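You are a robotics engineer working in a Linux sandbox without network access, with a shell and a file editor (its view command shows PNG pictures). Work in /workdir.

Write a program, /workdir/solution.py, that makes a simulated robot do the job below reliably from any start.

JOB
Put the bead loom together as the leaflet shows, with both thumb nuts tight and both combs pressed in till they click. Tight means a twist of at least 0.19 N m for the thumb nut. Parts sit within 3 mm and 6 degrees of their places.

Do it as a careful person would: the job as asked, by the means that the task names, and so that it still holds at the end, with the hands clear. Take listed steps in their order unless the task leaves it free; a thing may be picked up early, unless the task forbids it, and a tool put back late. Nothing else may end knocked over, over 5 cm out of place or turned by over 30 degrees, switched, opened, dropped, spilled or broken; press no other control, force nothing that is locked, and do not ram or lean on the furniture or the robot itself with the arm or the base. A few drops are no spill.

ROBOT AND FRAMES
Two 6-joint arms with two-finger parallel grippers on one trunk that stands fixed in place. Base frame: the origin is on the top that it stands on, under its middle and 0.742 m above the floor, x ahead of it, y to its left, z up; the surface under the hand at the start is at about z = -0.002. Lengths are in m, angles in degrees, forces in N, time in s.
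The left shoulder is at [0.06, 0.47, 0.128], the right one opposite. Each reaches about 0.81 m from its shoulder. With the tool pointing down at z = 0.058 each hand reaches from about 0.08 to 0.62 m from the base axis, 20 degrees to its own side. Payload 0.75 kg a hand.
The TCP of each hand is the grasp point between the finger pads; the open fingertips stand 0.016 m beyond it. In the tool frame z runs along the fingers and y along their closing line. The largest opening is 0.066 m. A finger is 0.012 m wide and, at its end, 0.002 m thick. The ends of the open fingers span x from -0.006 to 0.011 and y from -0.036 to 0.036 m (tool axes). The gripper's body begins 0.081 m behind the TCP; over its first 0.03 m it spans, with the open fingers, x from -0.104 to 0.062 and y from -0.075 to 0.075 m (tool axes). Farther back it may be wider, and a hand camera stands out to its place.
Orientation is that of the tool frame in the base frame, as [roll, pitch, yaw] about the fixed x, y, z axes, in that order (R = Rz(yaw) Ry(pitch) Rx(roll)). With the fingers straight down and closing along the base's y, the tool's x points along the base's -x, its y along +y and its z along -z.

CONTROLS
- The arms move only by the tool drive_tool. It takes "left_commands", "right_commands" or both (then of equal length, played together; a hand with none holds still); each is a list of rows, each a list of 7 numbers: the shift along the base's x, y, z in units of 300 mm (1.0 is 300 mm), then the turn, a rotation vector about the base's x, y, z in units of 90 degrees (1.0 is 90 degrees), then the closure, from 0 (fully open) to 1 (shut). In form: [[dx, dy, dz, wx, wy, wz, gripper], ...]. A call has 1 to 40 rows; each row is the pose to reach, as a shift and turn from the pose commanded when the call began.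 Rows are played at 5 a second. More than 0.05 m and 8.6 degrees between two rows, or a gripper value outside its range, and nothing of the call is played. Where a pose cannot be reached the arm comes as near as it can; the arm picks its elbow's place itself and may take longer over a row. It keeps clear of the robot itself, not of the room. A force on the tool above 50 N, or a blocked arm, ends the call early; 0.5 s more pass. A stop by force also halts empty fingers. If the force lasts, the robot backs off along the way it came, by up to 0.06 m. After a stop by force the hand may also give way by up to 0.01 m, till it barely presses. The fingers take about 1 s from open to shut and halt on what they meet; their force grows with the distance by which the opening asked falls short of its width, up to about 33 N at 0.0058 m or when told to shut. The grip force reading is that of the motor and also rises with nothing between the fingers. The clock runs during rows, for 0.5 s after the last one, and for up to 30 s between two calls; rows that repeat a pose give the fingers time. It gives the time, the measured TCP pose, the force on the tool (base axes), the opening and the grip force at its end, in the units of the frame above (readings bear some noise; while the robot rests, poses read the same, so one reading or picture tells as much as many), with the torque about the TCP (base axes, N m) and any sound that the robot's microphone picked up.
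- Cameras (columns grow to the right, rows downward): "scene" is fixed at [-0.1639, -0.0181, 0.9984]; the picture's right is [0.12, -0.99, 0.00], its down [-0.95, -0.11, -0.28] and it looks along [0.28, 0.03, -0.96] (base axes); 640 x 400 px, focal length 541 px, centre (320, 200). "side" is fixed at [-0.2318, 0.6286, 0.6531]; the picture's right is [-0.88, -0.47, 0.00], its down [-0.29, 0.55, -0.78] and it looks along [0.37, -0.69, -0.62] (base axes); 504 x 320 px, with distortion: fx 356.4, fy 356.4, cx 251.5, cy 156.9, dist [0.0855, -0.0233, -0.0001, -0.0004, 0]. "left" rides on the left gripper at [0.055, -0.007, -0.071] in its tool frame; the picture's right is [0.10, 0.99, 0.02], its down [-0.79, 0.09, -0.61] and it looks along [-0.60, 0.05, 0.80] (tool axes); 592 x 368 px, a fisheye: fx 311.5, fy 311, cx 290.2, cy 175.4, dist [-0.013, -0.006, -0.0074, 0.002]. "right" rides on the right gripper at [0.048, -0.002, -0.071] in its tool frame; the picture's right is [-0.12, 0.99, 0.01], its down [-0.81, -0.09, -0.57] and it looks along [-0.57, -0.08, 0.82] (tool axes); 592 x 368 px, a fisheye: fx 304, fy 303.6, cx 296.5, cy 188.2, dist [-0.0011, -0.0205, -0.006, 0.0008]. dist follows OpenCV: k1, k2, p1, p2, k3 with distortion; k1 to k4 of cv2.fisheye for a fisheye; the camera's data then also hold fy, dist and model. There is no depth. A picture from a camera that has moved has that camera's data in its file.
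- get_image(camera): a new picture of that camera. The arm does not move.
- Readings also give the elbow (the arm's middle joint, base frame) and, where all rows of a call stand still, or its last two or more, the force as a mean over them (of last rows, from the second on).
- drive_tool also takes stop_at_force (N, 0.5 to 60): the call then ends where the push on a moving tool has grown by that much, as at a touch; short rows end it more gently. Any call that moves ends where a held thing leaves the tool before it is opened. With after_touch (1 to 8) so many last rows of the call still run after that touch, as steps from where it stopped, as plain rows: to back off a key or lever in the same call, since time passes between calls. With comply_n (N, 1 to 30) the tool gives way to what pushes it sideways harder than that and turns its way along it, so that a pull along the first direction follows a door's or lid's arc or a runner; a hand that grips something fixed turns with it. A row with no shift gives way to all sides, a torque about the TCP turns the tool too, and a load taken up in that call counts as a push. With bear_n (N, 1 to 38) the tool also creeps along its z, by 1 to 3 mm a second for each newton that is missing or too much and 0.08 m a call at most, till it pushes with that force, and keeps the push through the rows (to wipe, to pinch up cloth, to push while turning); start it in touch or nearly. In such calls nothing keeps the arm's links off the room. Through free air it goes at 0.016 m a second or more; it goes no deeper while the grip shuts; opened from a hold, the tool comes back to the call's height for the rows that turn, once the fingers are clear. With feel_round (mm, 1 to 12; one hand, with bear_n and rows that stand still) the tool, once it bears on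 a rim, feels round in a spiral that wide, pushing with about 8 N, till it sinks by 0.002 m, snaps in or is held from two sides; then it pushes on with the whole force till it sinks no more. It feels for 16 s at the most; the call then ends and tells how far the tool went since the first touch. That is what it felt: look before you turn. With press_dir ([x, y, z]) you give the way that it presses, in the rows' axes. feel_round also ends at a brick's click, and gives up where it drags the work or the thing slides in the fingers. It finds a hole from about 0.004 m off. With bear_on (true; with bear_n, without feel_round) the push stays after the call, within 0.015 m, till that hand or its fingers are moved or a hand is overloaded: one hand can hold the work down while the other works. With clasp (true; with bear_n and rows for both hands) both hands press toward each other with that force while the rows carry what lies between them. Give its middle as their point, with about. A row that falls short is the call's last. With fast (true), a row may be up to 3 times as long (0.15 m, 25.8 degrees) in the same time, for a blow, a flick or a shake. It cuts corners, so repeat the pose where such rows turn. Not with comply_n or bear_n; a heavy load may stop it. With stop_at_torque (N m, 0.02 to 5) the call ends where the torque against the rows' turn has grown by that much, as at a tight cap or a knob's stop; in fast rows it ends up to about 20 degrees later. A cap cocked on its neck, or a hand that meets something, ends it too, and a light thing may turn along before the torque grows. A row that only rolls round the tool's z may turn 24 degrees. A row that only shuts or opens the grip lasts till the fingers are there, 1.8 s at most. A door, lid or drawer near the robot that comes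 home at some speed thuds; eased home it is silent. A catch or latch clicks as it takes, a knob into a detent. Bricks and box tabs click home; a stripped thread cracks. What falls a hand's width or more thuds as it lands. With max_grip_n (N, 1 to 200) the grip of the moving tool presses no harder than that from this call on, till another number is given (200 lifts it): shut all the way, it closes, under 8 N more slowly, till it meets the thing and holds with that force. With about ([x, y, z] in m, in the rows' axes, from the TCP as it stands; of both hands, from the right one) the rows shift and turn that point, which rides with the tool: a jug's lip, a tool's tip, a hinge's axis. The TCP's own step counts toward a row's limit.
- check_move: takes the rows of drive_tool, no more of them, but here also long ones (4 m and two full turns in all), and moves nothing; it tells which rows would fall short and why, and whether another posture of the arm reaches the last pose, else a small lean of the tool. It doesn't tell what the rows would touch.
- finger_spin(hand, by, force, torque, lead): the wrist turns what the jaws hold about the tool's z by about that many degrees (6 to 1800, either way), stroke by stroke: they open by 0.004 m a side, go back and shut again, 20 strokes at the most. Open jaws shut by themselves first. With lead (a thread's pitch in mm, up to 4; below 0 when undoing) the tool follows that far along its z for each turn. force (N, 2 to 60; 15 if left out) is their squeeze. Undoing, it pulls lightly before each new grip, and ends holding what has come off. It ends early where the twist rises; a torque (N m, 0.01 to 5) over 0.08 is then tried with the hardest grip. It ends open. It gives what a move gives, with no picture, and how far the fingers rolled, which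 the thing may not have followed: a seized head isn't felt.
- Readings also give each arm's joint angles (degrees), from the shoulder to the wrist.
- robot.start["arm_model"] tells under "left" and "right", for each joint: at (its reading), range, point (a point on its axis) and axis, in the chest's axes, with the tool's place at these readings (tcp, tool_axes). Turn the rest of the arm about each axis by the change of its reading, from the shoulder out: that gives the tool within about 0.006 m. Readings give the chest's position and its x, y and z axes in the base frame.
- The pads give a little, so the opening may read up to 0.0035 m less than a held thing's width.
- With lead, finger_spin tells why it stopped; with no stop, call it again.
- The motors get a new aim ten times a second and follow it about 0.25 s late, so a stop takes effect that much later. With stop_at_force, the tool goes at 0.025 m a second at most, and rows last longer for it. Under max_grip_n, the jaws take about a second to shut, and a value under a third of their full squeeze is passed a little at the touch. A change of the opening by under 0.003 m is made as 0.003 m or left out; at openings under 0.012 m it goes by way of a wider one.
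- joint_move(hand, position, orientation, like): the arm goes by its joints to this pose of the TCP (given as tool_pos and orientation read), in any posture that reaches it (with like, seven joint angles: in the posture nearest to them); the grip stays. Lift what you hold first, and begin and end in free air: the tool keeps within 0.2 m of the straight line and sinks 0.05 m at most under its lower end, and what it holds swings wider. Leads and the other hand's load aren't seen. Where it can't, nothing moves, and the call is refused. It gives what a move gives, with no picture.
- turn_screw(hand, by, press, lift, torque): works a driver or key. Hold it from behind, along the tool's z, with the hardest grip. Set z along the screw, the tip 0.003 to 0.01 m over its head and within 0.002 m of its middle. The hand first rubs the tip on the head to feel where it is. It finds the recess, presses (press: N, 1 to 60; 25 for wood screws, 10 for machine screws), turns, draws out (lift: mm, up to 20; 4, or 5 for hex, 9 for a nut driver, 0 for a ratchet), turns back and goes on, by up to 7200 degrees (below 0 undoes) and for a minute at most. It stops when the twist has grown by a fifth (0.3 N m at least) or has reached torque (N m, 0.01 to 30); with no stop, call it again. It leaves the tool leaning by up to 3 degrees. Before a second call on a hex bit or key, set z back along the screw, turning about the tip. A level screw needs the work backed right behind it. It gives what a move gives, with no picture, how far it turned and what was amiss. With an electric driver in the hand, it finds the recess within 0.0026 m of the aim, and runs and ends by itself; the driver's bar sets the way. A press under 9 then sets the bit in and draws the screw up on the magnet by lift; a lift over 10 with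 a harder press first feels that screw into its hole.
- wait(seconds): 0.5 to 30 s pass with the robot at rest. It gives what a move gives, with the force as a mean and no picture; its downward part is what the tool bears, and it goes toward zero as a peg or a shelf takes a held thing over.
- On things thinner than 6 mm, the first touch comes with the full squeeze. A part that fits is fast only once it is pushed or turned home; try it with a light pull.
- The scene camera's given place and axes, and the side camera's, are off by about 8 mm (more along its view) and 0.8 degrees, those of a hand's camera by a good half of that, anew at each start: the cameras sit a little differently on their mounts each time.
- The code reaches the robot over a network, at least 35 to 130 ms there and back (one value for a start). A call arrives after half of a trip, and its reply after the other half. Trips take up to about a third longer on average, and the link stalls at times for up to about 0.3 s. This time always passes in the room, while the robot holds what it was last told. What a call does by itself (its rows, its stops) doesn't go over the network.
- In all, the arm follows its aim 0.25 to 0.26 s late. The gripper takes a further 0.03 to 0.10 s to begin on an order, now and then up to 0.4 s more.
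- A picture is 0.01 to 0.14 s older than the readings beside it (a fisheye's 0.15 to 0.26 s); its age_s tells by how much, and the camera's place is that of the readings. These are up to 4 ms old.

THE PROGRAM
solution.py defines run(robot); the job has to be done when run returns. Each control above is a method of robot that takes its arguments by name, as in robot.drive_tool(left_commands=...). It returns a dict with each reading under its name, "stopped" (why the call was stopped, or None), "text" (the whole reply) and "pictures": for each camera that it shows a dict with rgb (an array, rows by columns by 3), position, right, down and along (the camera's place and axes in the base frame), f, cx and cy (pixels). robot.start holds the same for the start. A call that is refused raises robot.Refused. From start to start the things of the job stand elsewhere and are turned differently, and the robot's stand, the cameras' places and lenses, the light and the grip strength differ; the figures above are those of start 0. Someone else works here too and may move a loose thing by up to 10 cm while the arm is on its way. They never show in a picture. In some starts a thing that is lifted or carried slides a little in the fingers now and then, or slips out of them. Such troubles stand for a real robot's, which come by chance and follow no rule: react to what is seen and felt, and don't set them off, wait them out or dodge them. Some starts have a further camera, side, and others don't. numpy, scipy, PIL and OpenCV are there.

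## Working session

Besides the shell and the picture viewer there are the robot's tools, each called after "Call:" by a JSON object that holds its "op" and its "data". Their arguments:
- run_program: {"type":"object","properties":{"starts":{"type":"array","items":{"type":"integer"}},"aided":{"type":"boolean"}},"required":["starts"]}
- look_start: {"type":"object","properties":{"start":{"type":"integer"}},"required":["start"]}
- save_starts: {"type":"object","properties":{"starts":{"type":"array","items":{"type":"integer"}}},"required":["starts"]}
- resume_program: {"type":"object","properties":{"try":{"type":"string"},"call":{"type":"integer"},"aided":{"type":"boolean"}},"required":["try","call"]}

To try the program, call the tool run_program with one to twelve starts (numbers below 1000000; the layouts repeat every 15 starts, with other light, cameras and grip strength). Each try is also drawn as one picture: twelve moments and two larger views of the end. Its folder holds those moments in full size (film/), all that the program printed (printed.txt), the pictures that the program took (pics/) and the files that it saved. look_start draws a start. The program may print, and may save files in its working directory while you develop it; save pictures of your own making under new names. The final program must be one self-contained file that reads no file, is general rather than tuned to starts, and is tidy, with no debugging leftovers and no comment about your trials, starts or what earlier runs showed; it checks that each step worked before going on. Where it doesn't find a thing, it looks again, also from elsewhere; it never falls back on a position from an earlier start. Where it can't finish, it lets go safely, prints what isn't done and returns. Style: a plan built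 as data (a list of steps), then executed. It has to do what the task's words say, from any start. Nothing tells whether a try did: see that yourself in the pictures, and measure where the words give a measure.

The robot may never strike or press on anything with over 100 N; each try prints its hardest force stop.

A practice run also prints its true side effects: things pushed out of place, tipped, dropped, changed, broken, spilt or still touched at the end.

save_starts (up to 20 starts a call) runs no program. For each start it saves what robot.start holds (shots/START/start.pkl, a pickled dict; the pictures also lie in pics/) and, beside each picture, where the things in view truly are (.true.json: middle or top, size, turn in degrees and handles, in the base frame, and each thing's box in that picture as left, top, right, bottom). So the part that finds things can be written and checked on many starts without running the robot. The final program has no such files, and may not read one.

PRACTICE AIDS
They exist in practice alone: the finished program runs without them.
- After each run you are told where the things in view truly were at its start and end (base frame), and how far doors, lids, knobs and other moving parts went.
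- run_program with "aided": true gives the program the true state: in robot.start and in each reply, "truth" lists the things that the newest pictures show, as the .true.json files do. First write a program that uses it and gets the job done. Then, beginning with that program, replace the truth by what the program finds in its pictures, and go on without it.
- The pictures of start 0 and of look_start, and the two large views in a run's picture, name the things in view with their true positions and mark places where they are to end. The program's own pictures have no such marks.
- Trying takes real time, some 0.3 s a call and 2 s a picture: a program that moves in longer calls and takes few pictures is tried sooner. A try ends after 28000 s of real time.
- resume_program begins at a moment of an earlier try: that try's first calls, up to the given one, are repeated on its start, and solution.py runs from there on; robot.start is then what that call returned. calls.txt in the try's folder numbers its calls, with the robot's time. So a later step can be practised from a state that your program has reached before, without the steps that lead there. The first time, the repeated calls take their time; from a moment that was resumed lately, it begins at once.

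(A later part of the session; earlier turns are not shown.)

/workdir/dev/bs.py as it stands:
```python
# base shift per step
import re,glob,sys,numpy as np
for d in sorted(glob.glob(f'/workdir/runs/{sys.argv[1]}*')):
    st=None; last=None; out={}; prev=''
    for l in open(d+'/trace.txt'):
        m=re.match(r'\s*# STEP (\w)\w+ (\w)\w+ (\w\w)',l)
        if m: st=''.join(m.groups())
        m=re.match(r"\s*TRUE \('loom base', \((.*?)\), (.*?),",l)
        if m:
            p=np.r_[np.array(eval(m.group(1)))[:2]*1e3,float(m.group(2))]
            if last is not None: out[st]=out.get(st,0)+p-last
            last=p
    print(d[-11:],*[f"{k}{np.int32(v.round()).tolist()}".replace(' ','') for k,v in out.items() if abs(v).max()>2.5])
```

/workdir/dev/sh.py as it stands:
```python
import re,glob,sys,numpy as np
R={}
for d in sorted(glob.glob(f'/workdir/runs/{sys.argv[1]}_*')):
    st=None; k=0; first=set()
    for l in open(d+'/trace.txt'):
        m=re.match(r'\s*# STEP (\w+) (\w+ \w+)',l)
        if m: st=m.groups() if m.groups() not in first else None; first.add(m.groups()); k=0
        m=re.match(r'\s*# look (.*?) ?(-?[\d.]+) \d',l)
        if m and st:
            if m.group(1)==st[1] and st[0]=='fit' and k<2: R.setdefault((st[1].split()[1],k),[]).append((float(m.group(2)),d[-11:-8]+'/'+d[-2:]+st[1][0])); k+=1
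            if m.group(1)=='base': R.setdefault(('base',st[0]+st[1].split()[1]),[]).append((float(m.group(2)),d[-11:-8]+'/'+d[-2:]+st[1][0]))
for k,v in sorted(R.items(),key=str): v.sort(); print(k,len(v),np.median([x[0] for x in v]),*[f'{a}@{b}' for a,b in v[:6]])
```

Call:
{"op": "run_program", "data": {"starts": [54,57,58,59,60,62,64,66,67,68,69,70], "aided": true}}

```text
start 54: the program ran to its end; ended at 1069 s after 751 calls; force stops 0; side effects: none; picture: runs/025_start54/film.png
truly, at the start (base frame, m): loom base middle [0.17, -0.005, 0.023], turned -66.0 degrees; loom end middle [0.157, 0.253, 0.039], turned 13.0 degrees; roller middle [0.1, 0.318, 0.02], turned -77.0 degrees; loom end middle [0.195, -0.239, 0.039], turned 6.0 degrees; roller middle [0.162, -0.318, 0.02], turned -84.0 degrees; thread spool middle [0.246, -0.31, 0.03], turned -84.0 degrees; warp comb middle [0.041, 0.226, 0.021], turned 13.0 degrees; thumb nut middle [0.019, 0.299, 0.021], turned 103.0 degrees; warp comb middle [0.076, -0.251, 0.021], turned 6.0 degrees; thumb nut middle [0.079, -0.327, 0.021], turned 96.0 degrees; loom leaflet middle [0.385, 0.0, 0.131], turned -82.0 degrees; wire jig plate middle [0.426, -0.341, 0.006], turned -84.0 degrees; right loom parts board middle [0.158, -0.277, 0.008], turned -84.0 degrees; brooch back middle [0.336, 0.354, 0.032], turned -84.0 degrees; steel bench block middle [0.336, 0.354, 0.011], turned -84.0 degrees; left loom parts board middle [0.11, 0.278, 0.008], turned -77.0 degrees
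truly, at the end (base frame, m): loom base middle [0.177, -0.009, 0.023], turned -71.0 degrees; loom end middle [0.148, 0.076, 0.047], turned 109.0 degrees; roller middle [0.134, 0.117, 0.053], turned -71.0 degrees; loom end middle [0.206, -0.093, 0.047], turned -71.0 degrees; roller middle [0.219, -0.135, 0.053], turned -71.0 degrees; thread spool middle [0.177, -0.009, 0.037], turned 0.0 degrees; warp comb middle [0.146, 0.082, 0.081], turned 109.0 degrees; thumb nut middle [0.161, 0.038, 0.032], turned -1.0 degrees; warp comb middle [0.208, -0.099, 0.081], turned -71.0 degrees; thumb nut middle [0.193, -0.056, 0.033], turned 147.0 degrees; right loom parts board middle [0.158, -0.278, 0.008], turned -84.0 degrees; left loom parts board middle [0.11, 0.279, 0.008], turned -77.0 degrees; brooch back middle [0.336, 0.354, 0.032], turned -84.0 degrees; steel bench block middle [0.336, 0.354, 0.011], turned -84.0 degrees; wire jig plate middle [0.426, -0.341, 0.006], turned -84.0 degrees; loom leaflet middle [0.385, 0.0, 0.131], turned -82.0 degrees
The right nut took a twist of 0.53 N m.
The left nut took a twist of 0.34 N m.
Heard the right comb snap.
Heard the left comb snap.
The loom is together.
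real 1508

start 57: the program ran to its end; ended at 1235 s after 835 calls; force stops 0; side effects: none; picture: runs/025_start57/film.png
truly, at the start (base frame, m): loom base middle [0.157, 0.012, 0.025], turned -112.0 degrees; loom end middle [0.208, 0.241, 0.042], turned -3.0 degrees; roller middle [0.169, 0.324, 0.021], turned -93.0 degrees; loom end middle [0.165, -0.248, 0.042], turned -6.0 degrees; roller middle [0.114, -0.323, 0.021], turned -96.0 degrees; thread spool middle [0.203, -0.333, 0.032], turned -96.0 degrees; warp comb middle [0.081, 0.247, 0.022], turned -3.0 degrees; thumb nut middle [0.08, 0.328, 0.022], turned 87.0 degrees; warp comb middle [0.039, -0.234, 0.022], turned -6.0 degrees; thumb nut middle [0.025, -0.314, 0.022], turned 84.0 degrees; loom leaflet middle [0.411, 0.01, 0.131], turned -91.0 degrees; brooch back middle [0.395, 0.323, 0.034], turned -92.0 degrees; steel bench block middle [0.395, 0.323, 0.012], turned -92.0 degrees; right loom parts board middle [0.119, -0.28, 0.009], turned -96.0 degrees; left loom parts board middle [0.167, 0.28, 0.009], turned -93.0 degrees; wire jig plate middle [0.389, -0.377, 0.006], turned -92.0 degrees
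truly, at the end (base frame, m): loom base middle [0.155, 0.024, 0.025], turned -114.0 degrees; loom end middle [0.194, 0.11, 0.051], turned 66.0 degrees; roller middle [0.214, 0.152, 0.057], turned -114.0 degrees; loom end middle [0.115, -0.063, 0.051], turned -114.0 degrees; roller middle [0.096, -0.105, 0.057], turned -114.0 degrees; thread spool middle [0.154, 0.024, 0.04], turned -64.0 degrees; warp comb middle [0.197, 0.116, 0.087], turned 66.0 degrees; thumb nut middle [0.176, 0.072, 0.035], turned 30.0 degrees; warp comb middle [0.112, -0.069, 0.087], turned -114.0 degrees; thumb nut middle [0.133, -0.024, 0.035], turned -49.0 degrees; left loom parts board middle [0.167, 0.28, 0.009], turned -93.0 degrees; right loom parts board middle [0.119, -0.28, 0.009], turned -96.0 degrees; brooch back middle [0.395, 0.323, 0.034], turned -92.0 degrees; steel bench block middle [0.395, 0.323, 0.012], turned -92.0 degrees; wire jig plate middle [0.389, -0.377, 0.006], turned -92.0 degrees; loom leaflet middle [0.411, 0.01, 0.131], turned -91.0 degrees
The right nut took a twist of 0.38 N m.
The left nut took a twist of 0.34 N m.
Heard the right comb snap.
Heard the left comb snap.
The loom is together.
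real 1658

start 58: the program ran to its end; ended at 1132 s after 796 calls; force stops 0; side effects: none; picture: runs/025_start58/film.png
truly, at the start (base frame, m): loom base middle [0.128, 0.012, 0.026], turned -97.0 degrees; loom end middle [0.232, 0.248, 0.044], turned 2.0 degrees; roller middle [0.185, 0.329, 0.022], turned -88.0 degrees; loom end middle [0.192, -0.225, 0.044], turned -6.0 degrees; roller middle [0.14, -0.303, 0.022], turned -96.0 degrees; thread spool middle [0.231, -0.312, 0.033], turned -96.0 degrees; warp comb middle [0.103, 0.243, 0.024], turned 2.0 degrees; thumb nut middle [0.094, 0.325, 0.024], turned 92.0 degrees; warp comb middle [0.063, -0.212, 0.024], turned -6.0 degrees; thumb nut middle [0.049, -0.294, 0.024], turned 84.0 degrees; loom leaflet middle [0.421, -0.009, 0.132], turned -93.0 degrees; brooch back middle [0.407, 0.34, 0.035], turned -93.0 degrees; left loom parts board middle [0.187, 0.284, 0.01], turned -88.0 degrees; steel bench block middle [0.407, 0.34, 0.013], turned -93.0 degrees; right loom parts board middle [0.144, -0.258, 0.01], turned -96.0 degrees; wire jig plate middle [0.395, -0.36, 0.007], turned -93.0 degrees
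truly, at the end (base frame, m): loom base middle [0.119, 0.008, 0.026], turned -101.0 degrees; loom end middle [0.137, 0.103, 0.053], turned 79.0 degrees; roller middle [0.147, 0.149, 0.059], turned -101.0 degrees; loom end middle [0.1, -0.088, 0.053], turned -101.0 degrees; roller middle [0.091, -0.134, 0.059], turned -101.0 degrees; thread spool middle [0.119, 0.008, 0.042], turned -43.0 degrees; warp comb middle [0.139, 0.11, 0.089], turned 79.0 degrees; thumb nut middle [0.129, 0.06, 0.036], turned -114.0 degrees; warp comb middle [0.099, -0.095, 0.089], turned -101.0 degrees; thumb nut middle [0.109, -0.045, 0.036], turned -85.0 degrees; left loom parts board middle [0.186, 0.284, 0.01], turned -87.0 degrees; right loom parts board middle [0.144, -0.258, 0.01], turned -96.0 degrees; brooch back middle [0.407, 0.34, 0.035], turned -93.0 degrees; steel bench block middle [0.407, 0.34, 0.013], turned -93.0 degrees; wire jig plate middle [0.395, -0.36, 0.007], turned -93.0 degrees; loom leaflet middle [0.421, -0.009, 0.132], turned -93.0 degrees
The right nut took a twist of 0.35 N m.
The left nut took a twist of 0.41 N m.
Heard the right comb snap.
Heard the left comb snap.
The loom is together.
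real 1446

start 59: the program ran to its end; ended at 1045 s after 707 calls; force stops 0; side effects: none; picture: runs/025_start59/film.png
truly, at the start (base frame, m): loom base middle [0.178, 0.023, 0.021], turned -98.0 degrees; loom end middle [0.225, 0.267, 0.038], turned 4.0 degrees; roller middle [0.18, 0.34, 0.018], turned -86.0 degrees; loom end middle [0.174, -0.218, 0.038], turned -2.0 degrees; roller middle [0.131, -0.293, 0.018], turned -92.0 degrees; thread spool middle [0.215, -0.295, 0.028], turned -92.0 degrees; warp comb middle [0.106, 0.259, 0.019], turned 4.0 degrees; thumb nut middle [0.096, 0.334, 0.019], turned 94.0 degrees; warp comb middle [0.054, -0.215, 0.019], turned -2.0 degrees; thumb nut middle [0.047, -0.291, 0.019], turned 88.0 degrees; loom leaflet middle [0.421, 0.024, 0.129], turned -93.0 degrees; left loom parts board middle [0.183, 0.299, 0.006], turned -86.0 degrees; brooch back middle [0.42, 0.342, 0.034], turned -94.0 degrees; steel bench block middle [0.42, 0.342, 0.011], turned -94.0 degrees; right loom parts board middle [0.132, -0.251, 0.006], turned -92.0 degrees; wire jig plate middle [0.393, -0.358, 0.004], turned -94.0 degrees
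truly, at the end (base frame, m): loom base middle [0.178, 0.011, 0.021], turned -102.0 degrees; loom end middle [0.197, 0.099, 0.046], turned 78.0 degrees; roller middle [0.207, 0.141, 0.052], turned -102.0 degrees; loom end middle [0.159, -0.077, 0.046], turned -102.0 degrees; roller middle [0.15, -0.119, 0.052], turned -102.0 degrees; thread spool middle [0.178, 0.012, 0.036], turned -42.0 degrees; warp comb middle [0.198, 0.105, 0.08], turned 78.0 degrees; thumb nut middle [0.188, 0.059, 0.031], turned -82.0 degrees; warp comb middle [0.158, -0.083, 0.08], turned -102.0 degrees; thumb nut middle [0.167, -0.037, 0.031], turned -58.0 degrees; left loom parts board middle [0.183, 0.298, 0.006], turned -86.0 degrees; right loom parts board middle [0.132, -0.252, 0.006], turned -91.0 degrees; wire jig plate middle [0.393, -0.358, 0.004], turned -94.0 degrees; brooch back middle [0.42, 0.342, 0.034], turned -94.0 degrees; steel bench block middle [0.42, 0.342, 0.011], turned -94.0 degrees; loom leaflet middle [0.421, 0.024, 0.129], turned -93.0 degrees
The right nut took a twist of 0.34 N m.
The left nut took a twist of 0.37 N m.
Heard the right comb snap.
Heard the left comb snap.
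The loom is together.
real 1441

start 60: the program ran to its end; ended at 1171 s after 783 calls; force stops 0; side effects: none; picture: runs/025_start60/film.png
truly, at the start (base frame, m): loom base middle [0.138, 0.01, 0.024], turned -85.0 degrees; loom end middle [0.181, 0.246, 0.042], turned 8.0 degrees; roller middle [0.127, 0.32, 0.02], turned -82.0 degrees; loom end middle [0.236, -0.221, 0.042], turned 1.0 degrees; roller middle [0.194, -0.302, 0.02], turned -89.0 degrees; thread spool middle [0.284, -0.3, 0.031], turned -89.0 degrees; warp comb middle [0.056, 0.228, 0.022], turned 8.0 degrees; thumb nut middle [0.039, 0.307, 0.022], turned 98.0 degrees; warp comb middle [0.109, -0.223, 0.022], turned 1.0 degrees; thumb nut middle [0.105, -0.304, 0.022], turned 91.0 degrees; loom leaflet middle [0.421, 0.038, 0.13], turned -87.0 degrees; right loom parts board middle [0.193, -0.258, 0.008], turned -89.0 degrees; wire jig plate middle [0.451, -0.324, 0.006], turned -84.0 degrees; brooch back middle [0.361, 0.37, 0.033], turned -84.0 degrees; steel bench block middle [0.361, 0.37, 0.011], turned -84.0 degrees; left loom parts board middle [0.134, 0.276, 0.008], turned -82.0 degrees
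truly, at the end (base frame, m): loom base middle [0.136, -0.006, 0.024], turned -91.0 degrees; loom end middle [0.138, 0.09, 0.05], turned 89.0 degrees; roller middle [0.14, 0.135, 0.056], turned -91.0 degrees; loom end middle [0.134, -0.102, 0.05], turned -91.0 degrees; roller middle [0.134, -0.148, 0.056], turned -91.0 degrees; thread spool middle [0.136, -0.006, 0.039], turned -21.0 degrees; warp comb middle [0.138, 0.096, 0.086], turned 89.0 degrees; thumb nut middle [0.137, 0.046, 0.034], turned 106.0 degrees; warp comb middle [0.134, -0.108, 0.086], turned -91.0 degrees; thumb nut middle [0.135, -0.058, 0.034], turned 134.0 degrees; right loom parts board middle [0.194, -0.258, 0.008], turned -89.0 degrees; left loom parts board middle [0.133, 0.276, 0.008], turned -82.0 degrees; brooch back middle [0.361, 0.37, 0.033], turned -84.0 degrees; steel bench block middle [0.361, 0.37, 0.011], turned -84.0 degrees; wire jig plate middle [0.451, -0.324, 0.006], turned -84.0 degrees; loom leaflet middle [0.421, 0.038, 0.13], turned -87.0 degrees
Trouble: the left end slipped
The right nut took a twist of 0.37 N m.
The left nut took a twist of 0.34 N m.
Heard the right comb snap.
Heard the left comb snap.
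The loom is together.
real 1483

start 62: the program ran to its end; ended at 1291 s after 856 calls; force stops 0; side effects: none; picture: runs/025_start62/film.png
truly, at the start (base frame, m): loom base middle [0.15, -0.029, 0.025], turned -88.0 degrees; loom end middle [0.179, 0.238, 0.042], turned -4.0 degrees; roller middle [0.144, 0.317, 0.022], turned -94.0 degrees; loom end middle [0.212, -0.233, 0.042], turned 3.0 degrees; roller middle [0.175, -0.311, 0.022], turned -87.0 degrees; thread spool middle [0.26, -0.307, 0.032], turned -87.0 degrees; warp comb middle [0.059, 0.247, 0.023], turned -4.0 degrees; thumb nut middle [0.06, 0.323, 0.023], turned 86.0 degrees; warp comb middle [0.092, -0.238, 0.023], turned 3.0 degrees; thumb nut middle [0.09, -0.315, 0.023], turned 93.0 degrees; loom leaflet middle [0.417, 0.005, 0.132], turned -83.0 degrees; right loom parts board middle [0.173, -0.269, 0.01], turned -87.0 degrees; wire jig plate middle [0.437, -0.347, 0.008], turned -87.0 degrees; brooch back middle [0.385, 0.351, 0.037], turned -87.0 degrees; steel bench block middle [0.385, 0.351, 0.014], turned -87.0 degrees; left loom parts board middle [0.141, 0.276, 0.01], turned -94.0 degrees
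truly, at the end (base frame, m): loom base middle [0.149, 0.001, 0.025], turned -87.0 degrees; loom end middle [0.144, 0.091, 0.05], turned 93.0 degrees; roller middle [0.141, 0.135, 0.056], turned -87.0 degrees; loom end middle [0.155, -0.089, 0.05], turned -87.0 degrees; roller middle [0.157, -0.133, 0.056], turned -87.0 degrees; thread spool middle [0.15, 0.001, 0.04], turned -17.0 degrees; warp comb middle [0.144, 0.098, 0.084], turned 93.0 degrees; thumb nut middle [0.147, 0.051, 0.035], turned 11.0 degrees; warp comb middle [0.155, -0.096, 0.084], turned -87.0 degrees; thumb nut middle [0.152, -0.049, 0.035], turned 46.0 degrees; right loom parts board middle [0.173, -0.27, 0.01], turned -87.0 degrees; left loom parts board middle [0.141, 0.276, 0.01], turned -94.0 degrees; brooch back middle [0.385, 0.351, 0.037], turned -87.0 degrees; steel bench block middle [0.385, 0.351, 0.014], turned -87.0 degrees; wire jig plate middle [0.437, -0.347, 0.008], turned -87.0 degrees; loom leaflet middle [0.417, 0.005, 0.132], turned -83.0 degrees
The right nut took a twist of 0.36 N m.
The left nut took a twist of 0.31 N m.
Heard the right comb snap.
Heard the left comb snap.
Trouble: the left roller does not go in
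Trouble: the hand has no room for the left roller
The loom is together.
real 1917

start 64: the program ran to its end; ended at 1198 s after 853 calls; force stops 0; side effects: none; picture: runs/025_start64/film.png
truly, at the start (base frame, m): loom base middle [0.201, -0.007, 0.02], turned -89.0 degrees; loom end middle [0.23, 0.218, 0.039], turned -5.0 degrees; roller middle [0.193, 0.303, 0.017], turned -95.0 degrees; loom end middle [0.206, -0.252, 0.039], turned -3.0 degrees; roller middle [0.158, -0.332, 0.017], turned -93.0 degrees; thread spool middle [0.249, -0.337, 0.028], turned -93.0 degrees; warp comb middle [0.102, 0.228, 0.018], turned -5.0 degrees; thumb nut middle [0.103, 0.31, 0.018], turned 85.0 degrees; warp comb middle [0.078, -0.245, 0.018], turned -3.0 degrees; thumb nut middle [0.068, -0.327, 0.018], turned 87.0 degrees; loom leaflet middle [0.427, -0.039, 0.126], turned -95.0 degrees; brooch back middle [0.425, 0.302, 0.03], turned -95.0 degrees; steel bench block middle [0.425, 0.302, 0.008], turned -95.0 degrees; left loom parts board middle [0.19, 0.259, 0.004], turned -95.0 degrees; right loom parts board middle [0.161, -0.287, 0.004], turned -93.0 degrees; wire jig plate middle [0.387, -0.397, 0.001], turned -95.0 degrees
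truly, at the end (base frame, m): loom base middle [0.205, 0.02, 0.02], turned -94.0 degrees; loom end middle [0.212, 0.116, 0.047], turned 86.0 degrees; roller middle [0.216, 0.163, 0.053], turned -94.0 degrees; loom end middle [0.199, -0.077, 0.047], turned -94.0 degrees; roller middle [0.194, -0.123, 0.053], turned -94.0 degrees; thread spool middle [0.206, 0.02, 0.036], turned -24.0 degrees; warp comb middle [0.213, 0.123, 0.083], turned 86.0 degrees; thumb nut middle [0.209, 0.073, 0.031], turned -64.0 degrees; warp comb middle [0.198, -0.084, 0.083], turned -94.0 degrees; thumb nut middle [0.202, -0.033, 0.031], turned -19.0 degrees; left loom parts board middle [0.19, 0.262, 0.004], turned -94.0 degrees; right loom parts board middle [0.161, -0.288, 0.004], turned -93.0 degrees; brooch back middle [0.425, 0.302, 0.03], turned -95.0 degrees; steel bench block middle [0.425, 0.302, 0.008], turned -95.0 degrees; wire jig plate middle [0.387, -0.397, 0.001], turned -95.0 degrees; loom leaflet middle [0.427, -0.039, 0.126], turned -95.0 degrees
The right nut took a twist of 0.33 N m.
The left nut took a twist of 0.34 N m.
Heard the right comb snap.
Heard the left comb snap.
The loom is together.
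real 1616

start 66: the program ran to its end; ended at 1189 s after 848 calls; force stops 0; side effects: none; picture: runs/025_start66/film.png
truly, at the start (base frame, m): loom base middle [0.118, 0.021, 0.025], turned -86.0 degrees; loom end middle [0.203, 0.245, 0.043], turned 0.0 degrees; roller middle [0.16, 0.327, 0.021], turned -90.0 degrees; loom end middle [0.217, -0.225, 0.043], turned 0.0 degrees; roller middle [0.173, -0.307, 0.021], turned -90.0 degrees; thread spool middle [0.263, -0.307, 0.032], turned -90.0 degrees; warp comb middle [0.075, 0.245, 0.022], turned 0.0 degrees; thumb nut middle [0.07, 0.327, 0.022], turned 90.0 degrees; warp comb middle [0.089, -0.224, 0.022], turned 0.0 degrees; thumb nut middle [0.083, -0.306, 0.022], turned 90.0 degrees; loom leaflet middle [0.417, 0.011, 0.131], turned -90.0 degrees; right loom parts board middle [0.174, -0.262, 0.009], turned -90.0 degrees; wire jig plate middle [0.408, -0.349, 0.005], turned -90.0 degrees; brooch back middle [0.388, 0.351, 0.031], turned -90.0 degrees; steel bench block middle [0.388, 0.351, 0.011], turned -90.0 degrees; left loom parts board middle [0.16, 0.282, 0.009], turned -90.0 degrees
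truly, at the end (base frame, m): loom base middle [0.119, 0.029, 0.025], turned -96.0 degrees; loom end middle [0.129, 0.125, 0.051], turned 84.0 degrees; roller middle [0.134, 0.171, 0.057], turned -96.0 degrees; loom end middle [0.109, -0.067, 0.051], turned -96.0 degrees; roller middle [0.105, -0.113, 0.057], turned -96.0 degrees; thread spool middle [0.119, 0.03, 0.04], turned -37.0 degrees; warp comb middle [0.129, 0.132, 0.087], turned 84.0 degrees; thumb nut middle [0.124, 0.082, 0.035], turned 138.0 degrees; warp comb middle [0.108, -0.074, 0.087], turned -96.0 degrees; thumb nut middle [0.113, -0.024, 0.035], turned 161.0 degrees; right loom parts board middle [0.173, -0.262, 0.009], turned -90.0 degrees; left loom parts board middle [0.16, 0.283, 0.009], turned -90.0 degrees; brooch back middle [0.388, 0.351, 0.031], turned -90.0 degrees; steel bench block middle [0.388, 0.351, 0.011], turned -90.0 degrees; wire jig plate middle [0.408, -0.349, 0.005], turned -90.0 degrees; loom leaflet middle [0.417, 0.011, 0.131], turned -90.0 degrees
The right nut took a twist of 0.29 N m.
The left nut took a twist of 0.30 N m.
Heard the right comb snap.
Heard the left comb snap.
The loom is together.
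real 1684

start 67: the program ran to its end; ended at 1210 s after 853 calls; force stops 0; side effects: none; picture: runs/025_start67/film.png
truly, at the start (base frame, m): loom base middle [0.157, 0.026, 0.022], turned -107.0 degrees; loom end middle [0.171, 0.262, 0.039], turned 8.0 degrees; roller middle [0.12, 0.331, 0.019], turned -82.0 degrees; loom end middle [0.216, -0.216, 0.039], turned 5.0 degrees; roller middle [0.182, -0.296, 0.019], turned -85.0 degrees; thread spool middle [0.266, -0.288, 0.029], turned -85.0 degrees; warp comb middle [0.053, 0.245, 0.02], turned 8.0 degrees; thumb nut middle [0.037, 0.319, 0.02], turned 98.0 degrees; warp comb middle [0.097, -0.227, 0.02], turned 5.0 degrees; thumb nut middle [0.099, -0.303, 0.02], turned 95.0 degrees; loom leaflet middle [0.41, 0.069, 0.13], turned -87.0 degrees; right loom parts board middle [0.179, -0.254, 0.007], turned -85.0 degrees; brooch back middle [0.366, 0.371, 0.034], turned -86.0 degrees; steel bench block middle [0.366, 0.371, 0.011], turned -86.0 degrees; wire jig plate middle [0.43, -0.327, 0.005], turned -86.0 degrees; left loom parts board middle [0.126, 0.29, 0.007], turned -82.0 degrees
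truly, at the end (base frame, m): loom base middle [0.163, 0.029, 0.022], turned -111.0 degrees; loom end middle [0.195, 0.112, 0.046], turned 70.0 degrees; roller middle [0.21, 0.153, 0.052], turned -110.0 degrees; loom end middle [0.132, -0.055, 0.046], turned -111.0 degrees; roller middle [0.116, -0.095, 0.052], turned -111.0 degrees; thread spool middle [0.163, 0.029, 0.037], turned -41.0 degrees; warp comb middle [0.197, 0.119, 0.08], turned 70.0 degrees; thumb nut middle [0.18, 0.075, 0.032], turned -16.0 degrees; warp comb middle [0.129, -0.061, 0.08], turned -111.0 degrees; thumb nut middle [0.146, -0.017, 0.032], turned 10.0 degrees; right loom parts board middle [0.178, -0.255, 0.007], turned -85.0 degrees; left loom parts board middle [0.127, 0.297, 0.007], turned -82.0 degrees; brooch back middle [0.366, 0.371, 0.034], turned -86.0 degrees; steel bench block middle [0.366, 0.371, 0.011], turned -86.0 degrees; wire jig plate middle [0.43, -0.327, 0.005], turned -86.0 degrees; loom leaflet middle [0.41, 0.069, 0.13], turned -87.0 degrees
Trouble: the base is not where it was
The right nut took a twist of 0.33 N m.
The left nut took a twist of 0.30 N m.
Heard the right comb snap.
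Heard the left comb snap.
The loom is together.
real 1748

start 68: the program ran to its end; ended at 1166 s after 815 calls; force stops 0; side effects: none; picture: runs/025_start68/film.png
truly, at the start (base frame, m): loom base middle [0.169, -0.032, 0.014], turned -113.0 degrees; loom end middle [0.186, 0.255, 0.03], turned 1.0 degrees; roller middle [0.146, 0.326, 0.011], turned -89.0 degrees; loom end middle [0.16, -0.243, 0.03], turned -5.0 degrees; roller middle [0.116, -0.312, 0.011], turned -95.0 degrees; thread spool middle [0.196, -0.319, 0.021], turned -95.0 degrees; warp comb middle [0.072, 0.252, 0.012], turned 1.0 degrees; thumb nut middle [0.066, 0.324, 0.012], turned 91.0 degrees; warp comb middle [0.047, -0.234, 0.012], turned -5.0 degrees; thumb nut middle [0.036, -0.306, 0.012], turned 85.0 degrees; loom leaflet middle [0.411, 0.025, 0.123], turned -89.0 degrees; brooch back middle [0.407, 0.316, 0.025], turned -95.0 degrees; wire jig plate middle [0.371, -0.383, -0.001], turned -95.0 degrees; steel bench block middle [0.407, 0.316, 0.004], turned -95.0 degrees; left loom parts board middle [0.147, 0.287, 0.0], turned -89.0 degrees; right loom parts board middle [0.119, -0.273, 0.0], turned -95.0 degrees
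truly, at the end (base frame, m): loom base middle [0.17, -0.035, 0.014], turned -136.0 degrees; loom end middle [0.23, 0.025, 0.038], turned 44.0 degrees; roller middle [0.261, 0.053, 0.043], turned -135.0 degrees; loom end middle [0.108, -0.095, 0.038], turned -136.0 degrees; roller middle [0.079, -0.123, 0.043], turned -136.0 degrees; thread spool middle [0.17, -0.035, 0.028], turned -84.0 degrees; warp comb middle [0.235, 0.029, 0.07], turned 44.0 degrees; thumb nut middle [0.203, -0.002, 0.023], turned -67.0 degrees; warp comb middle [0.104, -0.099, 0.07], turned -136.0 degrees; thumb nut middle [0.136, -0.068, 0.023], turned -70.0 degrees; left loom parts board middle [0.147, 0.288, 0.0], turned -89.0 degrees; right loom parts board middle [0.119, -0.277, 0.0], turned -94.0 degrees; brooch back middle [0.407, 0.316, 0.025], turned -95.0 degrees; steel bench block middle [0.407, 0.316, 0.004], turned -95.0 degrees; wire jig plate middle [0.371, -0.383, -0.001], turned -95.0 degrees; loom leaflet middle [0.411, 0.025, 0.123], turned -89.0 degrees
The right nut took a twist of 0.34 N m.
The left nut took a twist of 0.37 N m.
Heard the right comb snap.
Heard the left comb snap.
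The loom is together.
real 1578

start 69: the program ran to its end; ended at 1169 s after 789 calls; force stops 0; side effects: none; picture: runs/025_start69/film.png
truly, at the start (base frame, m): loom base middle [0.17, -0.005, 0.023], turned -66.0 degrees; loom end middle [0.157, 0.253, 0.039], turned 13.0 degrees; roller middle [0.1, 0.318, 0.02], turned -77.0 degrees; loom end middle [0.195, -0.239, 0.039], turned 6.0 degrees; roller middle [0.162, -0.318, 0.02], turned -84.0 degrees; thread spool middle [0.246, -0.31, 0.03], turned -84.0 degrees; warp comb middle [0.041, 0.226, 0.021], turned 13.0 degrees; thumb nut middle [0.019, 0.299, 0.021], turned 103.0 degrees; warp comb middle [0.076, -0.251, 0.021], turned 6.0 degrees; thumb nut middle [0.079, -0.327, 0.021], turned 96.0 degrees; loom leaflet middle [0.385, 0.0, 0.131], turned -82.0 degrees; brooch back middle [0.336, 0.354, 0.032], turned -84.0 degrees; right loom parts board middle [0.158, -0.277, 0.008], turned -84.0 degrees; steel bench block middle [0.336, 0.354, 0.011], turned -84.0 degrees; wire jig plate middle [0.426, -0.341, 0.006], turned -84.0 degrees; left loom parts board middle [0.11, 0.278, 0.008], turned -77.0 degrees
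truly, at the end (base frame, m): loom base middle [0.173, 0.003, 0.023], turned -75.0 degrees; loom end middle [0.149, 0.089, 0.047], turned 106.0 degrees; roller middle [0.138, 0.131, 0.053], turned -74.0 degrees; loom end middle [0.197, -0.083, 0.047], turned -75.0 degrees; roller middle [0.208, -0.125, 0.053], turned -75.0 degrees; thread spool middle [0.173, 0.003, 0.037], turned -5.0 degrees; warp comb middle [0.148, 0.095, 0.081], turned 105.0 degrees; thumb nut middle [0.16, 0.05, 0.032], turned -16.0 degrees; warp comb middle [0.199, -0.089, 0.081], turned -75.0 degrees; thumb nut middle [0.186, -0.045, 0.032], turned 16.0 degrees; right loom parts board middle [0.158, -0.278, 0.008], turned -84.0 degrees; left loom parts board middle [0.109, 0.282, 0.008], turned -77.0 degrees; brooch back middle [0.336, 0.354, 0.032], turned -84.0 degrees; steel bench block middle [0.336, 0.354, 0.011], turned -84.0 degrees; wire jig plate middle [0.426, -0.341, 0.006], turned -84.0 degrees; loom leaflet middle [0.385, 0.0, 0.131], turned -82.0 degrees
The right nut took a twist of 0.36 N m.
The left nut took a twist of 0.34 N m.
Heard the right comb snap.
Heard the left comb snap.
The loom is together.
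real 1623

start 70: the program ran to its end; ended at 1187 s after 815 calls; force stops 0; side effects: none; picture: runs/025_start70/film.png
truly, at the start (base frame, m): loom base middle [0.162, 0.03, 0.018], turned -67.0 degrees; loom end middle [0.204, 0.261, 0.033], turned -2.0 degrees; roller middle [0.168, 0.334, 0.015], turned -92.0 degrees; loom end middle [0.179, -0.237, 0.033], turned -3.0 degrees; roller middle [0.137, -0.306, 0.015], turned -93.0 degrees; thread spool middle [0.216, -0.31, 0.024], turned -93.0 degrees; warp comb middle [0.092, 0.265, 0.016], turned -2.0 degrees; thumb nut middle [0.089, 0.336, 0.016], turned 88.0 degrees; warp comb middle [0.067, -0.232, 0.016], turned -3.0 degrees; thumb nut middle [0.059, -0.303, 0.016], turned 87.0 degrees; loom leaflet middle [0.401, 0.009, 0.127], turned -91.0 degrees; brooch back middle [0.407, 0.331, 0.029], turned -93.0 degrees; steel bench block middle [0.407, 0.331, 0.008], turned -93.0 degrees; right loom parts board middle [0.139, -0.267, 0.004], turned -93.0 degrees; wire jig plate middle [0.395, -0.369, 0.003], turned -93.0 degrees; left loom parts board middle [0.167, 0.295, 0.004], turned -92.0 degrees
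truly, at the end (base frame, m): loom base middle [0.16, 0.032, 0.018], turned -71.0 degrees; loom end middle [0.134, 0.112, 0.041], turned 109.0 degrees; roller middle [0.12, 0.15, 0.046], turned -71.0 degrees; loom end middle [0.187, -0.048, 0.041], turned -71.0 degrees; roller middle [0.201, -0.086, 0.046], turned -71.0 degrees; thread spool middle [0.161, 0.032, 0.031], turned -12.0 degrees; warp comb middle [0.132, 0.118, 0.072], turned 109.0 degrees; thumb nut middle [0.146, 0.076, 0.027], turned 125.0 degrees; warp comb middle [0.189, -0.054, 0.072], turned -71.0 degrees; thumb nut middle [0.175, -0.012, 0.027], turned 179.0 degrees; left loom parts board middle [0.167, 0.295, 0.004], turned -92.0 degrees; right loom parts board middle [0.139, -0.268, 0.004], turned -93.0 degrees; brooch back middle [0.407, 0.331, 0.029], turned -93.0 degrees; steel bench block middle [0.407, 0.331, 0.008], turned -93.0 degrees; wire jig plate middle [0.395, -0.369, 0.003], turned -93.0 degrees; loom leaflet middle [0.401, 0.009, 0.127], turned -91.0 degrees
The right nut took a twist of 0.43 N m.
The left nut took a twist of 0.30 N m.
Heard the right comb snap.
Heard the left comb snap.
The loom is together.
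real 1558
```

```bash
cd /workdir; python3 dev/st.py 025 | cut -c1-260; python3 dev/bs.py 025 | cut -c1-200; python3 dev/sh.py 025 | cut -c1-170
```

```text
54 Ren1 Len1 Rnu1 T33:53,9,8 Lnu1 T35:34,31,22 Rco1f~snap Lco1 C20~snap Rro1f Lro1(grips 2) Rsp1 | seat 0.55 look 0.6 F 23
57 Ren1ff Len1f Rnu1 T39:38,33,29 Lnu1 T38:34,31,26 Rco1f C~snap Lco1f~snap Rro1 Lro1 Rsp1 | seat 0.55 look 0.6 F 21
58 Ren2ffff Len1f Rnu1f T40:35,34,17 Lnu1 T39:41,24,5 Rco1f~snap Lco1~snap Rro1f Lro1(grips 2) Rsp1 | seat 0.6 look 0.63 F 33
59 Ren1 Len1 Rnu1 T27:34,33,31 Lnu1 T28:37,33,28 Rco1f~snap Lco1f~snap Rro2ff Lro1 Rsp1 | seat 0.59 look 0.58 F 22
60 Ren1 Len0 !left end slipped! found>Len1 Rnu1 T35:37,30,18 Lnu1f T33:34,31,20 Rco1~snap Lco1 C26~snap Rro1 Lro1 Rsp1 | seat 0.52 look -0.05 F 23
62 Ren1 Len1f Rnu1 T30:36,27,22 Lnu1 T29:31,27,24 Rco1f C32~snap Lco1f C26~snap Rro1f Lro4fffff !left roller does not go in! Lro0 !hand has no room for the left roller! found>Lro1 Rsp1ff | seat 0.52 look 0.59 F 30
64 Ren1 Len2ff Rnu1 T42:33,33,21 Lnu1 T40:34,30,26 Rco1f~snap Lco1~snap Rro1f Lro1 Rsp1 | seat 0.48 look 0.53 F 28
66 Ren1 Len1f Rnu1 T38:29,26,26 Lnu1 T37:30,29,27 Rco1 C26~snap Lco1f(slid [3, 0, 1, 0, 1, -1])~snap Rro2f Lro1 Rsp1 | seat 0.5 look 0.48 F 26
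67 Ren0 !base is not where it was! found>Ren1 Len1 Rnu1 T33:33,31,24 Lnu1f T32:30,27,25 Rco1f~snap Lco1~snap Rro1 Lro2ff(slid [1, 0, -6, 0, 0, 0]) Rsp1 | seat 0.53 look 0.24 F 26
68 Ren1f Len1 Rnu1f T38:34,31,26 Lnu1 T38:37,24,23 Rco1~snap Lco1f C26~snap Rro1(slid [0, 0, -6, 0, 0, 0]) Lro1 Rsp1 | seat 0.52 look 0.53 F 22
69 Ren1 Len1 Rnu1 T35:36,34,25 Lnu1 T35:34,33,21 Rco1f C32~snap Lco1f C32~snap Rro3ffff Lro1f(slid [0, 0, -4, 0, 1, 0]) Rsp1 | seat 0.53 look 0.61 F 30
70 Ren1ff Len1 Rnu1 T35:43,23,18 Lnu1 T35:30,29,26 Rco1f~snap Lco1~snap Rro1 Lro1 Rsp1f | seat 0.44 look 0.61 F 22
025_start54 trnu[1,3,-3] tlnu[2,-3,-2] flro[1,-4,0]
025_start57 fren[-3,-1,1] trnu[-3,2,-2] tlnu[4,11,-1]
025_start58 fren[-3,2,-1] trnu[-5,-6,-3] tlnu[0,5,0]
025_start59 trnu[-3,-4,-3] tlnu[-2,4,-2] frro[3,-11,1]
025_start60 trnu[-4,-7,-4] tlnu[2,-9,-1]
025_start62 tlnu[-1,6,0] flro[-1,24,2]
025_start64 flen[6,4,-2] trnu[-1,9,-2] tlnu[-1,10,-1]
025_start66 trnu[3,8,-6] tlnu[1,2,-3] frro[-3,1,-1]
025_start67 trnu[1,0,-3] tlnu[2,8,-2] flro[2,-3,1]
025_start68 fren[-3,0,-1] flen[0,-3,0] frnu[1,-5,0] trnu[6,5,-17] tlnu[-2,2,-4]
025_start69 tlnu[-5,5,-5] frro[4,2,-1]
025_start70 trnu[3,-2,-3] tlnu[-5,6,-1]
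('base', 'clickcomb') 18 0.75 0.7@025/68l 0.71@025/66r 0.72@025/60l 0.74@025/60l 0.74@025/66r 0.74@025/69l
('base', 'fitcomb') 96 0.75 0.67@025/57l 0.69@025/54r 0.7@025/59l 0.7@025/64l 0.71@025/54r 0.71@025/59r
('base', 'fitend') 93 0.75 0.24@025/67r 0.59@025/64l 0.61@025/54r 0.63@025/68r 0.64@025/70l 0.65@025/64l
('base', 'fitnut') 96 0.8 0.53@025/68r 0.64@025/59r 0.67@025/54l 0.68@025/67r 0.69@025/54l 0.69@025/59r
('base', 'fitroller') 111 0.69 0.53@025/64l 0.58@025/68l 0.59@025/62l 0.6@025/54l 0.6@025/57l 0.6@025/66r
('base', 'fitspool') 72 0.75 0.63@025/64r 0.65@025/59r 0.65@025/70r 0.66@025/60r 0.66@025/66r 0.67@025/57r
('base', 'tightennut') 199 0.79 0.65@025/54l 0.66@025/68r 0.67@025/67r 0.67@025/68r 0.67@025/68r 0.68@025/68r
('comb', 0) 24 0.75 0.58@025/59l 0.66@025/54l 0.66@025/69l 0.67@025/66l 0.7@025/54r 0.71@025/66r
('comb', 1) 24 0.725 0.64@025/69l 0.66@025/66l 0.67@025/54l 0.68@025/60r 0.68@025/62l 0.68@025/70r
('end', 0) 24 0.7 0.64@025/59l 0.66@025/57l 0.66@025/60l 0.66@025/64l 0.66@025/66l 0.66@025/68l
('end', 1) 24 0.68 0.63@025/64l 0.63@025/66r 0.64@025/66l 0.65@025/57l 0.65@025/59l 0.65@025/68l
('nut', 0) 24 0.68 0.58@025/66r 0.6@025/68l 0.61@025/57r 0.62@025/62r 0.63@025/59l 0.63@025/64r
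('nut', 1) 24 0.76 0.61@025/67l 0.66@025/66l 0.69@025/68l 0.7@025/60r 0.73@025/70l 0.75@025/57l
('roller', 0) 24 0.74 0.67@025/62r 0.67@025/69r 0.68@025/64r 0.68@025/66r 0.69@025/60r 0.7@025/67l
('roller', 1) 24 0.695 0.59@025/66r 0.64@025/60r 0.66@025/57r 0.66@025/59r 0.66@025/64l 0.66@025/70r
('spool', 0) 12 0.68 0.65@025/57r 0.65@025/60r 0.65@025/68r 0.66@025/58r 0.66@025/67r 0.68@025/54r
('spool', 1) 12 0.685 0.63@025/68r 0.64@025/60r 0.65@025/66r 0.66@025/70r 0.67@025/62r 0.68@025/58r
```

```bash
cd /workdir && python3 dev/br.py 025_start62 "STEP fit left roller" "FOUND" BT | cut -c1-5200
```

```text
STEP fit left roller | c | chose 21.1 -3.9 0.0 0.0 | P69 | look left roller 0.8 1 | P70 | look left roller 0.8 1 | <roller 145,315,37 -94 1> | <roller 145,315,49 -94 1> | P71 | look 0.8 1 | look left roller 0.8 1 | in hand [0.3 -0.0 -0.3 0.0 0.2 -0.3] | c | chose 15.4 0.4 15.1 0.0 | c | chose 15.4 0.4 15.1 0.0 | <roller 152,117,87 -90 15> | P72 | look base 0.7 1 | look left roller 0.8 1 | <roller 150,109,89 -89 15> | <roller 150,111,78 -89 15> | P73 | look base 0.7 1 | look left roller 0.8 1 | hover [1.1 -0.6 22.8 -0.1 0.3 -0.1] | <roller 149,112,78 -89 15> | trimmed [0.2 0.2 22.6 0.1 0.7 0.3] | <roller 149,110,76 -89 15> | sink 1.2 [0.3 -1.8] | <roller 149,111,73 -90 15> | sink 4.7 [0.0 -0.1] | <roller 149,111,72 -89 15> | sink 6.0 [-0.0 -0.2] | <roller 148,111,70 -90 17> | sink 8.5 [-0.5 -0.9] | <roller 149,111,70 -90 17> | <roller 152,-157,56 -90 18> | sink 10.0 [-0.4 -1.4] | <roller 149,111,70 -90 18> | sink 11.1 [-0.1 -1.7] | touch [-0.1 -1.7 11.4 -0.7 -0.2 -0.2] | 713:bear_n=4 feel_round=3 press_dir=[0, 0, -1] F 2.9 STOP5 it sank and bears again, or is held from two sides [sync] ['the left tool went since | <base 149,-16,25 -88 0> | <end 146,74,50 92 0> | <roller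 145,118,59 -90 16> | <end 152,-106,50 -89 0> | <roller 153,-150,56 -89 18> | <comb 146,81,84 92 0> | <nut 148,34,35 9 0> | <comb 152,-113,84 -88 0> | <nut 150,-66,35 44 0> | felt [-3.4 5.6 -0.1 -0.5 -0.6 0.2] | sink 0.2 [-0.0 -0.2] | down [-3.4 5.5 -0.3 -0.8 -0.8 0.1] | P74 | look base 0.6 3 | look left roller 0.6 3 | seen [-1.2 2.9 6.7 -0.4 -6.2 0.0] | <roller 145,117,83 -90 17> | <roller 146,115,75 -88 15> | P75 | look base 0.7 2 | look left roller 0.7 1 | hover [0.2 -3.0 20.3 -0.3 -0.1 0.1] | <roller 145,119,75 -88 14> | <roller 146,118,75 -88 14> | trimmed [-0.0 0.1 19.6 0.6 0.1 -0.1] | <roller 146,118,73 -88 14> | sink 1.1 [0.3 -0.3] | <roller 146,118,71 -88 15> | sink 3.9 [-0.5 -0.2] | <roller 146,118,70 -88 16> | sink 6.1 [-0.5 -1.0] | <roller 146,118,70 -88 17> | sink 7.0 [-0.4 -1.4] | touch [-0.4 -1.4 12.5 -0.4 -0.1 -0.2] | 725:bear_n=4 feel_round=3 press_dir=[0, 0, -1] F -0.3 STOP5 it sank and bears again, or is held from two sides [sync] ['the left tool went since | <base 150,-13,25 -88 0> | <end 145,77,50 92 0> | <roller 143,121,67 -91 22> | <end 154,-103,50 -88 0> | <roller 156,-147,56 -88 18> | <comb 145,84,84 92 0> | <nut 147,37,35 10 0> | <comb 154,-110,84 -88 0> | <nut 152,-63,35 45 0> | felt [-2.4 2.0 8.0 -0.1 -0.5 -0.5] | <roller 144,121,66 -92 23> | sink 0.7 [0.3 -0.1] | down [-2.1 1.9 7.3 -0.3 -0.8 -0.8] | 727:bear_n=4 feel_round=3 press_dir=[0, 0, -1] F 9.7 ['the left tool went since the first touch: [0.0, 0.007, -0.0015]'] | <base 151,-6,25 -87 0> | <end 146,84,50 93 0> | <roller 144,128,66 -90 24> | <end 156,-96,50 -87 0> | <roller 158,-140,56 -87 18> | <comb 145,91,84 93 0> | <nut 148,44,35 10 0> | <comb 157,-103,84 -87 0> | <nut 154,-56,35 46 0> | felt [-2.2 8.8 5.7 -0.3 -0.7 0.1] | <roller 144,128,66 -90 23> | sink 0.3 [0.2 -0.2] | down [-2.1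 8.7 5.4 -1.0 -1.1 -0.3] | P76 | look base 0.6 1 | look left roller 0.7 3 | seen [0.3 0.3 10.7 1.8 -19.7 0.8] | <base 150,-2,26 -86 1> | <end 144,88,52 94 1> | <roller 139,134,80 -84 34> | <end 156,-92,50 -87 1> | <roller 158,-136,56 -87 19> | <comb 144,94,86 94 1> | <nut 147,48,37 11 1> | <comb 156,-99,84 -86 1> | <nut 153,-52,36 46 1> | <base 149,-2,25 -86 0> | <end 143,88,50 94 0> | <roller 137,132,77 -81 13> | <end 156,-92,50 -86 0> | <roller 158,-135,56 -86 19> | <comb 143,95,84 94 0> | <nut 146,48,35 11 0> | <comb 156,-99,84 -86 0> | <nut 153,-52,35 47 0> | <roller 140,127,90 -81 13> | <roller 140,127,81 -81 13> | P77 | look base 0.8 1 | look left roller 0.7 3 | hover [-0.1 -4.5 25.6 -1.8 -10.9 6.2] | <roller 140,131,80 -88 16> | trimmed [-0.9 0.4 24.4 -4.2 -12.6 -0.0] | <roller 139,131,76 -88 15> | sink 1.4 [0.1 -0.0] | <roller 139,131,73 -88 15> | sink 5.0 [-0.3 -0.2] | <roller 139,131,70 -88 14> | sink 8.0 [-0.1 -0.1] | <roller 139,131,68 -88 13> | sink 9.8 [0.1 0.1] | <roller 140,130,71 -86 6> | <roller 158,-135,56 -86 18> | sink 8.5 [0.0 -0.1] | touch [0.0 -0.1 15.9 -0.1 0.1 0.7] | 741:bear_n=4 feel_round=3 press_dir=[0, 0, -1] F 5.1 STOP5 it sank and bears again, or is held from two sides [sync] ['the left tool went since | <base 147,0,25 -86 0> | <end 140,90,50 94 0> | <roller 136,137,68 -88 6> | <end 154,-90,50 -86 0> | <roller 157,-133,56 -86 18> | <comb 140,97,84 94 0> | <nut 144,50,35 12 0> | <comb 155,-96,84 -86 0> | <nut 151,-49,35 47 0> | felt [-3.7 6.8 11.4 0.1 4.2 -2.5] | <roller 136,137,68 -88 7> | <nut 143,50,35 12 0> | sink 0.0 [0.0 -0.0] | down [-3.6 6.9 11.4 -0.3 4.5 -2.3] | P78 | look base 0.7 1 | look left roller 0.8 1 | seen [-0.6 3.4 12.9 0.9 2.6 -2.6] | <end 141,90,50 94 0> | <roller 137,137,85 -88 7> | <roller 157,-134,56 -86 18> | <comb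 140,96,84 94 0> | <comb 155,-97,84 -86 0> | <nut 151,-50,35 47 0> | <roller 138,133,78 -86 7> | P79 | look base 0.8 1 | look left roller 0.7 3 | hover [0.4 0.2 22.8 0.1 -0.1 0.1] | <roller 137,133,78 -86 7> | trimmed [0.2 -0.1 23.0 -0.2 -0.1 -0.0] | <roller 137,133,76 -86 7> | sink 1.5 [-0.1 -0.1] | <roller 137,133,74 -86 7> | sink 3.9 [-0.1 -0.6] | sink 4.1 [-0.1 -0.7] | touch [-0.1 -0.7 18.9 -0.1 0.4 0.1] |
TROUBLE the left roller does not go in | 
STEP fit left roller | <roller 152,140,123 -84 8> | 
TROUBLE the hand has no room for the left roller | c | chose 358.0 -45.8 39.6 9.7 | <roller 175,244,49 -135 9> | P81 | look 0.8 1 | look left roller 0.8 1 | <roller 176,243,34 -136 8> | sink 0.1 [-0.0 -0.0] | <roller 176,246,22 -139 18> | 
STEP fit left roller | P82 | likely 0.6 [176.2 247.1 24.6] | P83 | close [(0.6, 0), (0.6, 0), (0.6, 0)] | P84 | close [(0.6, 0), (0.6, 0), (0.6, 0)]
```

```bash
cd /workdir && python3 dev/br.py 025_start68 "STEP tighten right" "STEP fit left nut" B | sed 's/| spin -\?0\.0 /./g; s/| wring -\?0\.0 /,/g' | cut -c1-900
```

```text
STEP tighten right nut | P23 | look base 0.7 1 | 
sweep 44 7.5 [-1.2 -0.2 14.2] | <base 165,-37,14 -115 0> .| <base 166,-36,14 -115 0> | <base 167,-36,14 -115 0> .| <base 169,-35,14 -115 0> .| <base 168,-36,14 -115 0> | <base 167,-36,14 -116 0> .| <base 168,-35,14 -116 0> .| P24 | look base 0.7 1 | seated 0.9 169.8 [0.4 0.3 6.8] | 
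sweep 36 6.3 [0.9 0.6 0.3] | <base 166,-35,14 -117 0> .| <base 167,-35,14 -117 0> .| <base 169,-34,14 -117 0> | <base 168,-34,14 -118 0> .| <base 168,-34,14 -117 0> | <base 168,-35,14 -118 0> .| <base 169,-33,14 -118 0> .| P25 | look base 0.7 1 | seated 0.9 168.6 [0.3 0.3 5.9] | 
sweep 36 5.5 [1.1 0.7 1.1] | <base 168,-33,14 -118 0> | <base 170,-33,14 -118 0> .| <base 169,-33,14 -119 0> | <base 167,-33,14 -120 0> .| <base 168,-33,14 -119 0> | <base 168,-32,14 -119 0> .| <base 169,-32,14 -119 0> .| <base 170,-32,14 -120 0> .| P26 | look base 0.7 1 | seated 0.9 166.4 [0.3 0.3 4.8] | 
sweep 36 4.5 [0.6 0.5 2.2] | <base 168,-32,14 -120 0> | <base 169,-32,14 -120 0> .| <base 169,-31,14 -121 0> .| <base 169,-30,14 -121 0> .| <base 170,-31,14 -121 0> .| <base 170,-30,14 -121 0> .| P27 | look base 0.7 1 | seated 0.9 167.4 [0.3 0.3 3.7] | 
sweep 36 3.5 [1.0 -0.3 1.3] | <base 169,-31,14 -122 0> ..| <base 171,-30,14 -122 0> .| <base 170,-30,14 -122 0> .| <base 169,-31,14 -123 0> .| P28 | look base 0.7 1 | seated 0.9 168.9 [0.3 0.2 2.8] | 
sweep 36 2.6 [1.7 1.7 2.3] | <base 168,-31,14 -123 0> | spin 0.1 | <base 169,-32,14 -123 0> | spin 0.1 | <base 168,-32,14 -124 0> .| <base 170,-32,14 -124 0> | spin 0.1 | <base 170,-32,14 -125 0> .| P29 | look base 0.7 1 | seated 0.9 169.2 [0.3 0.2 1.9] | 
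sweep 36 1.8 [1.4 0.9 1.1] | <base 169,-32,14 -125 0> | <base 170,-33,14 -125 0> | spin 0.1 | <base 167,-33,14 -126 0> .| <base 169,-33,14 -126 0> | spin 0.1 | <base 170,-33,14 -126 0> ,,,,,,,,| <base 170,-34,14 -126 0> ,,| wring 0.1 | wring 0.1 | wring 0.1 | wring 0.1 ,| wring 0.1 | P30 | look base 0.7 1 | seated 0.9 173.8 [0.3 0.2 1.0] | 
sweep 36 0.9 [2.0 4.2 -0.3] | <base 169,-34,14 -126 0> ,,,,| wring 0.1 ,,,| wring 0.1 | wring 0.1 | wring 0.1 | wring 0.2 | wring 0.1 | wring 0.1 | wring 0.1 | wring 0.1 | wring 0.2 | <base 168,-32,14 -127 0> | <base 170,-32,14 -127 0> | <base 173,-34,14 -131 0> | wring 0.3 | wring 0.3 | wring 0.3 | P31 | look base 0.8 1 | seated 0.8 119.8 [0.3 0.2 0.8]
```

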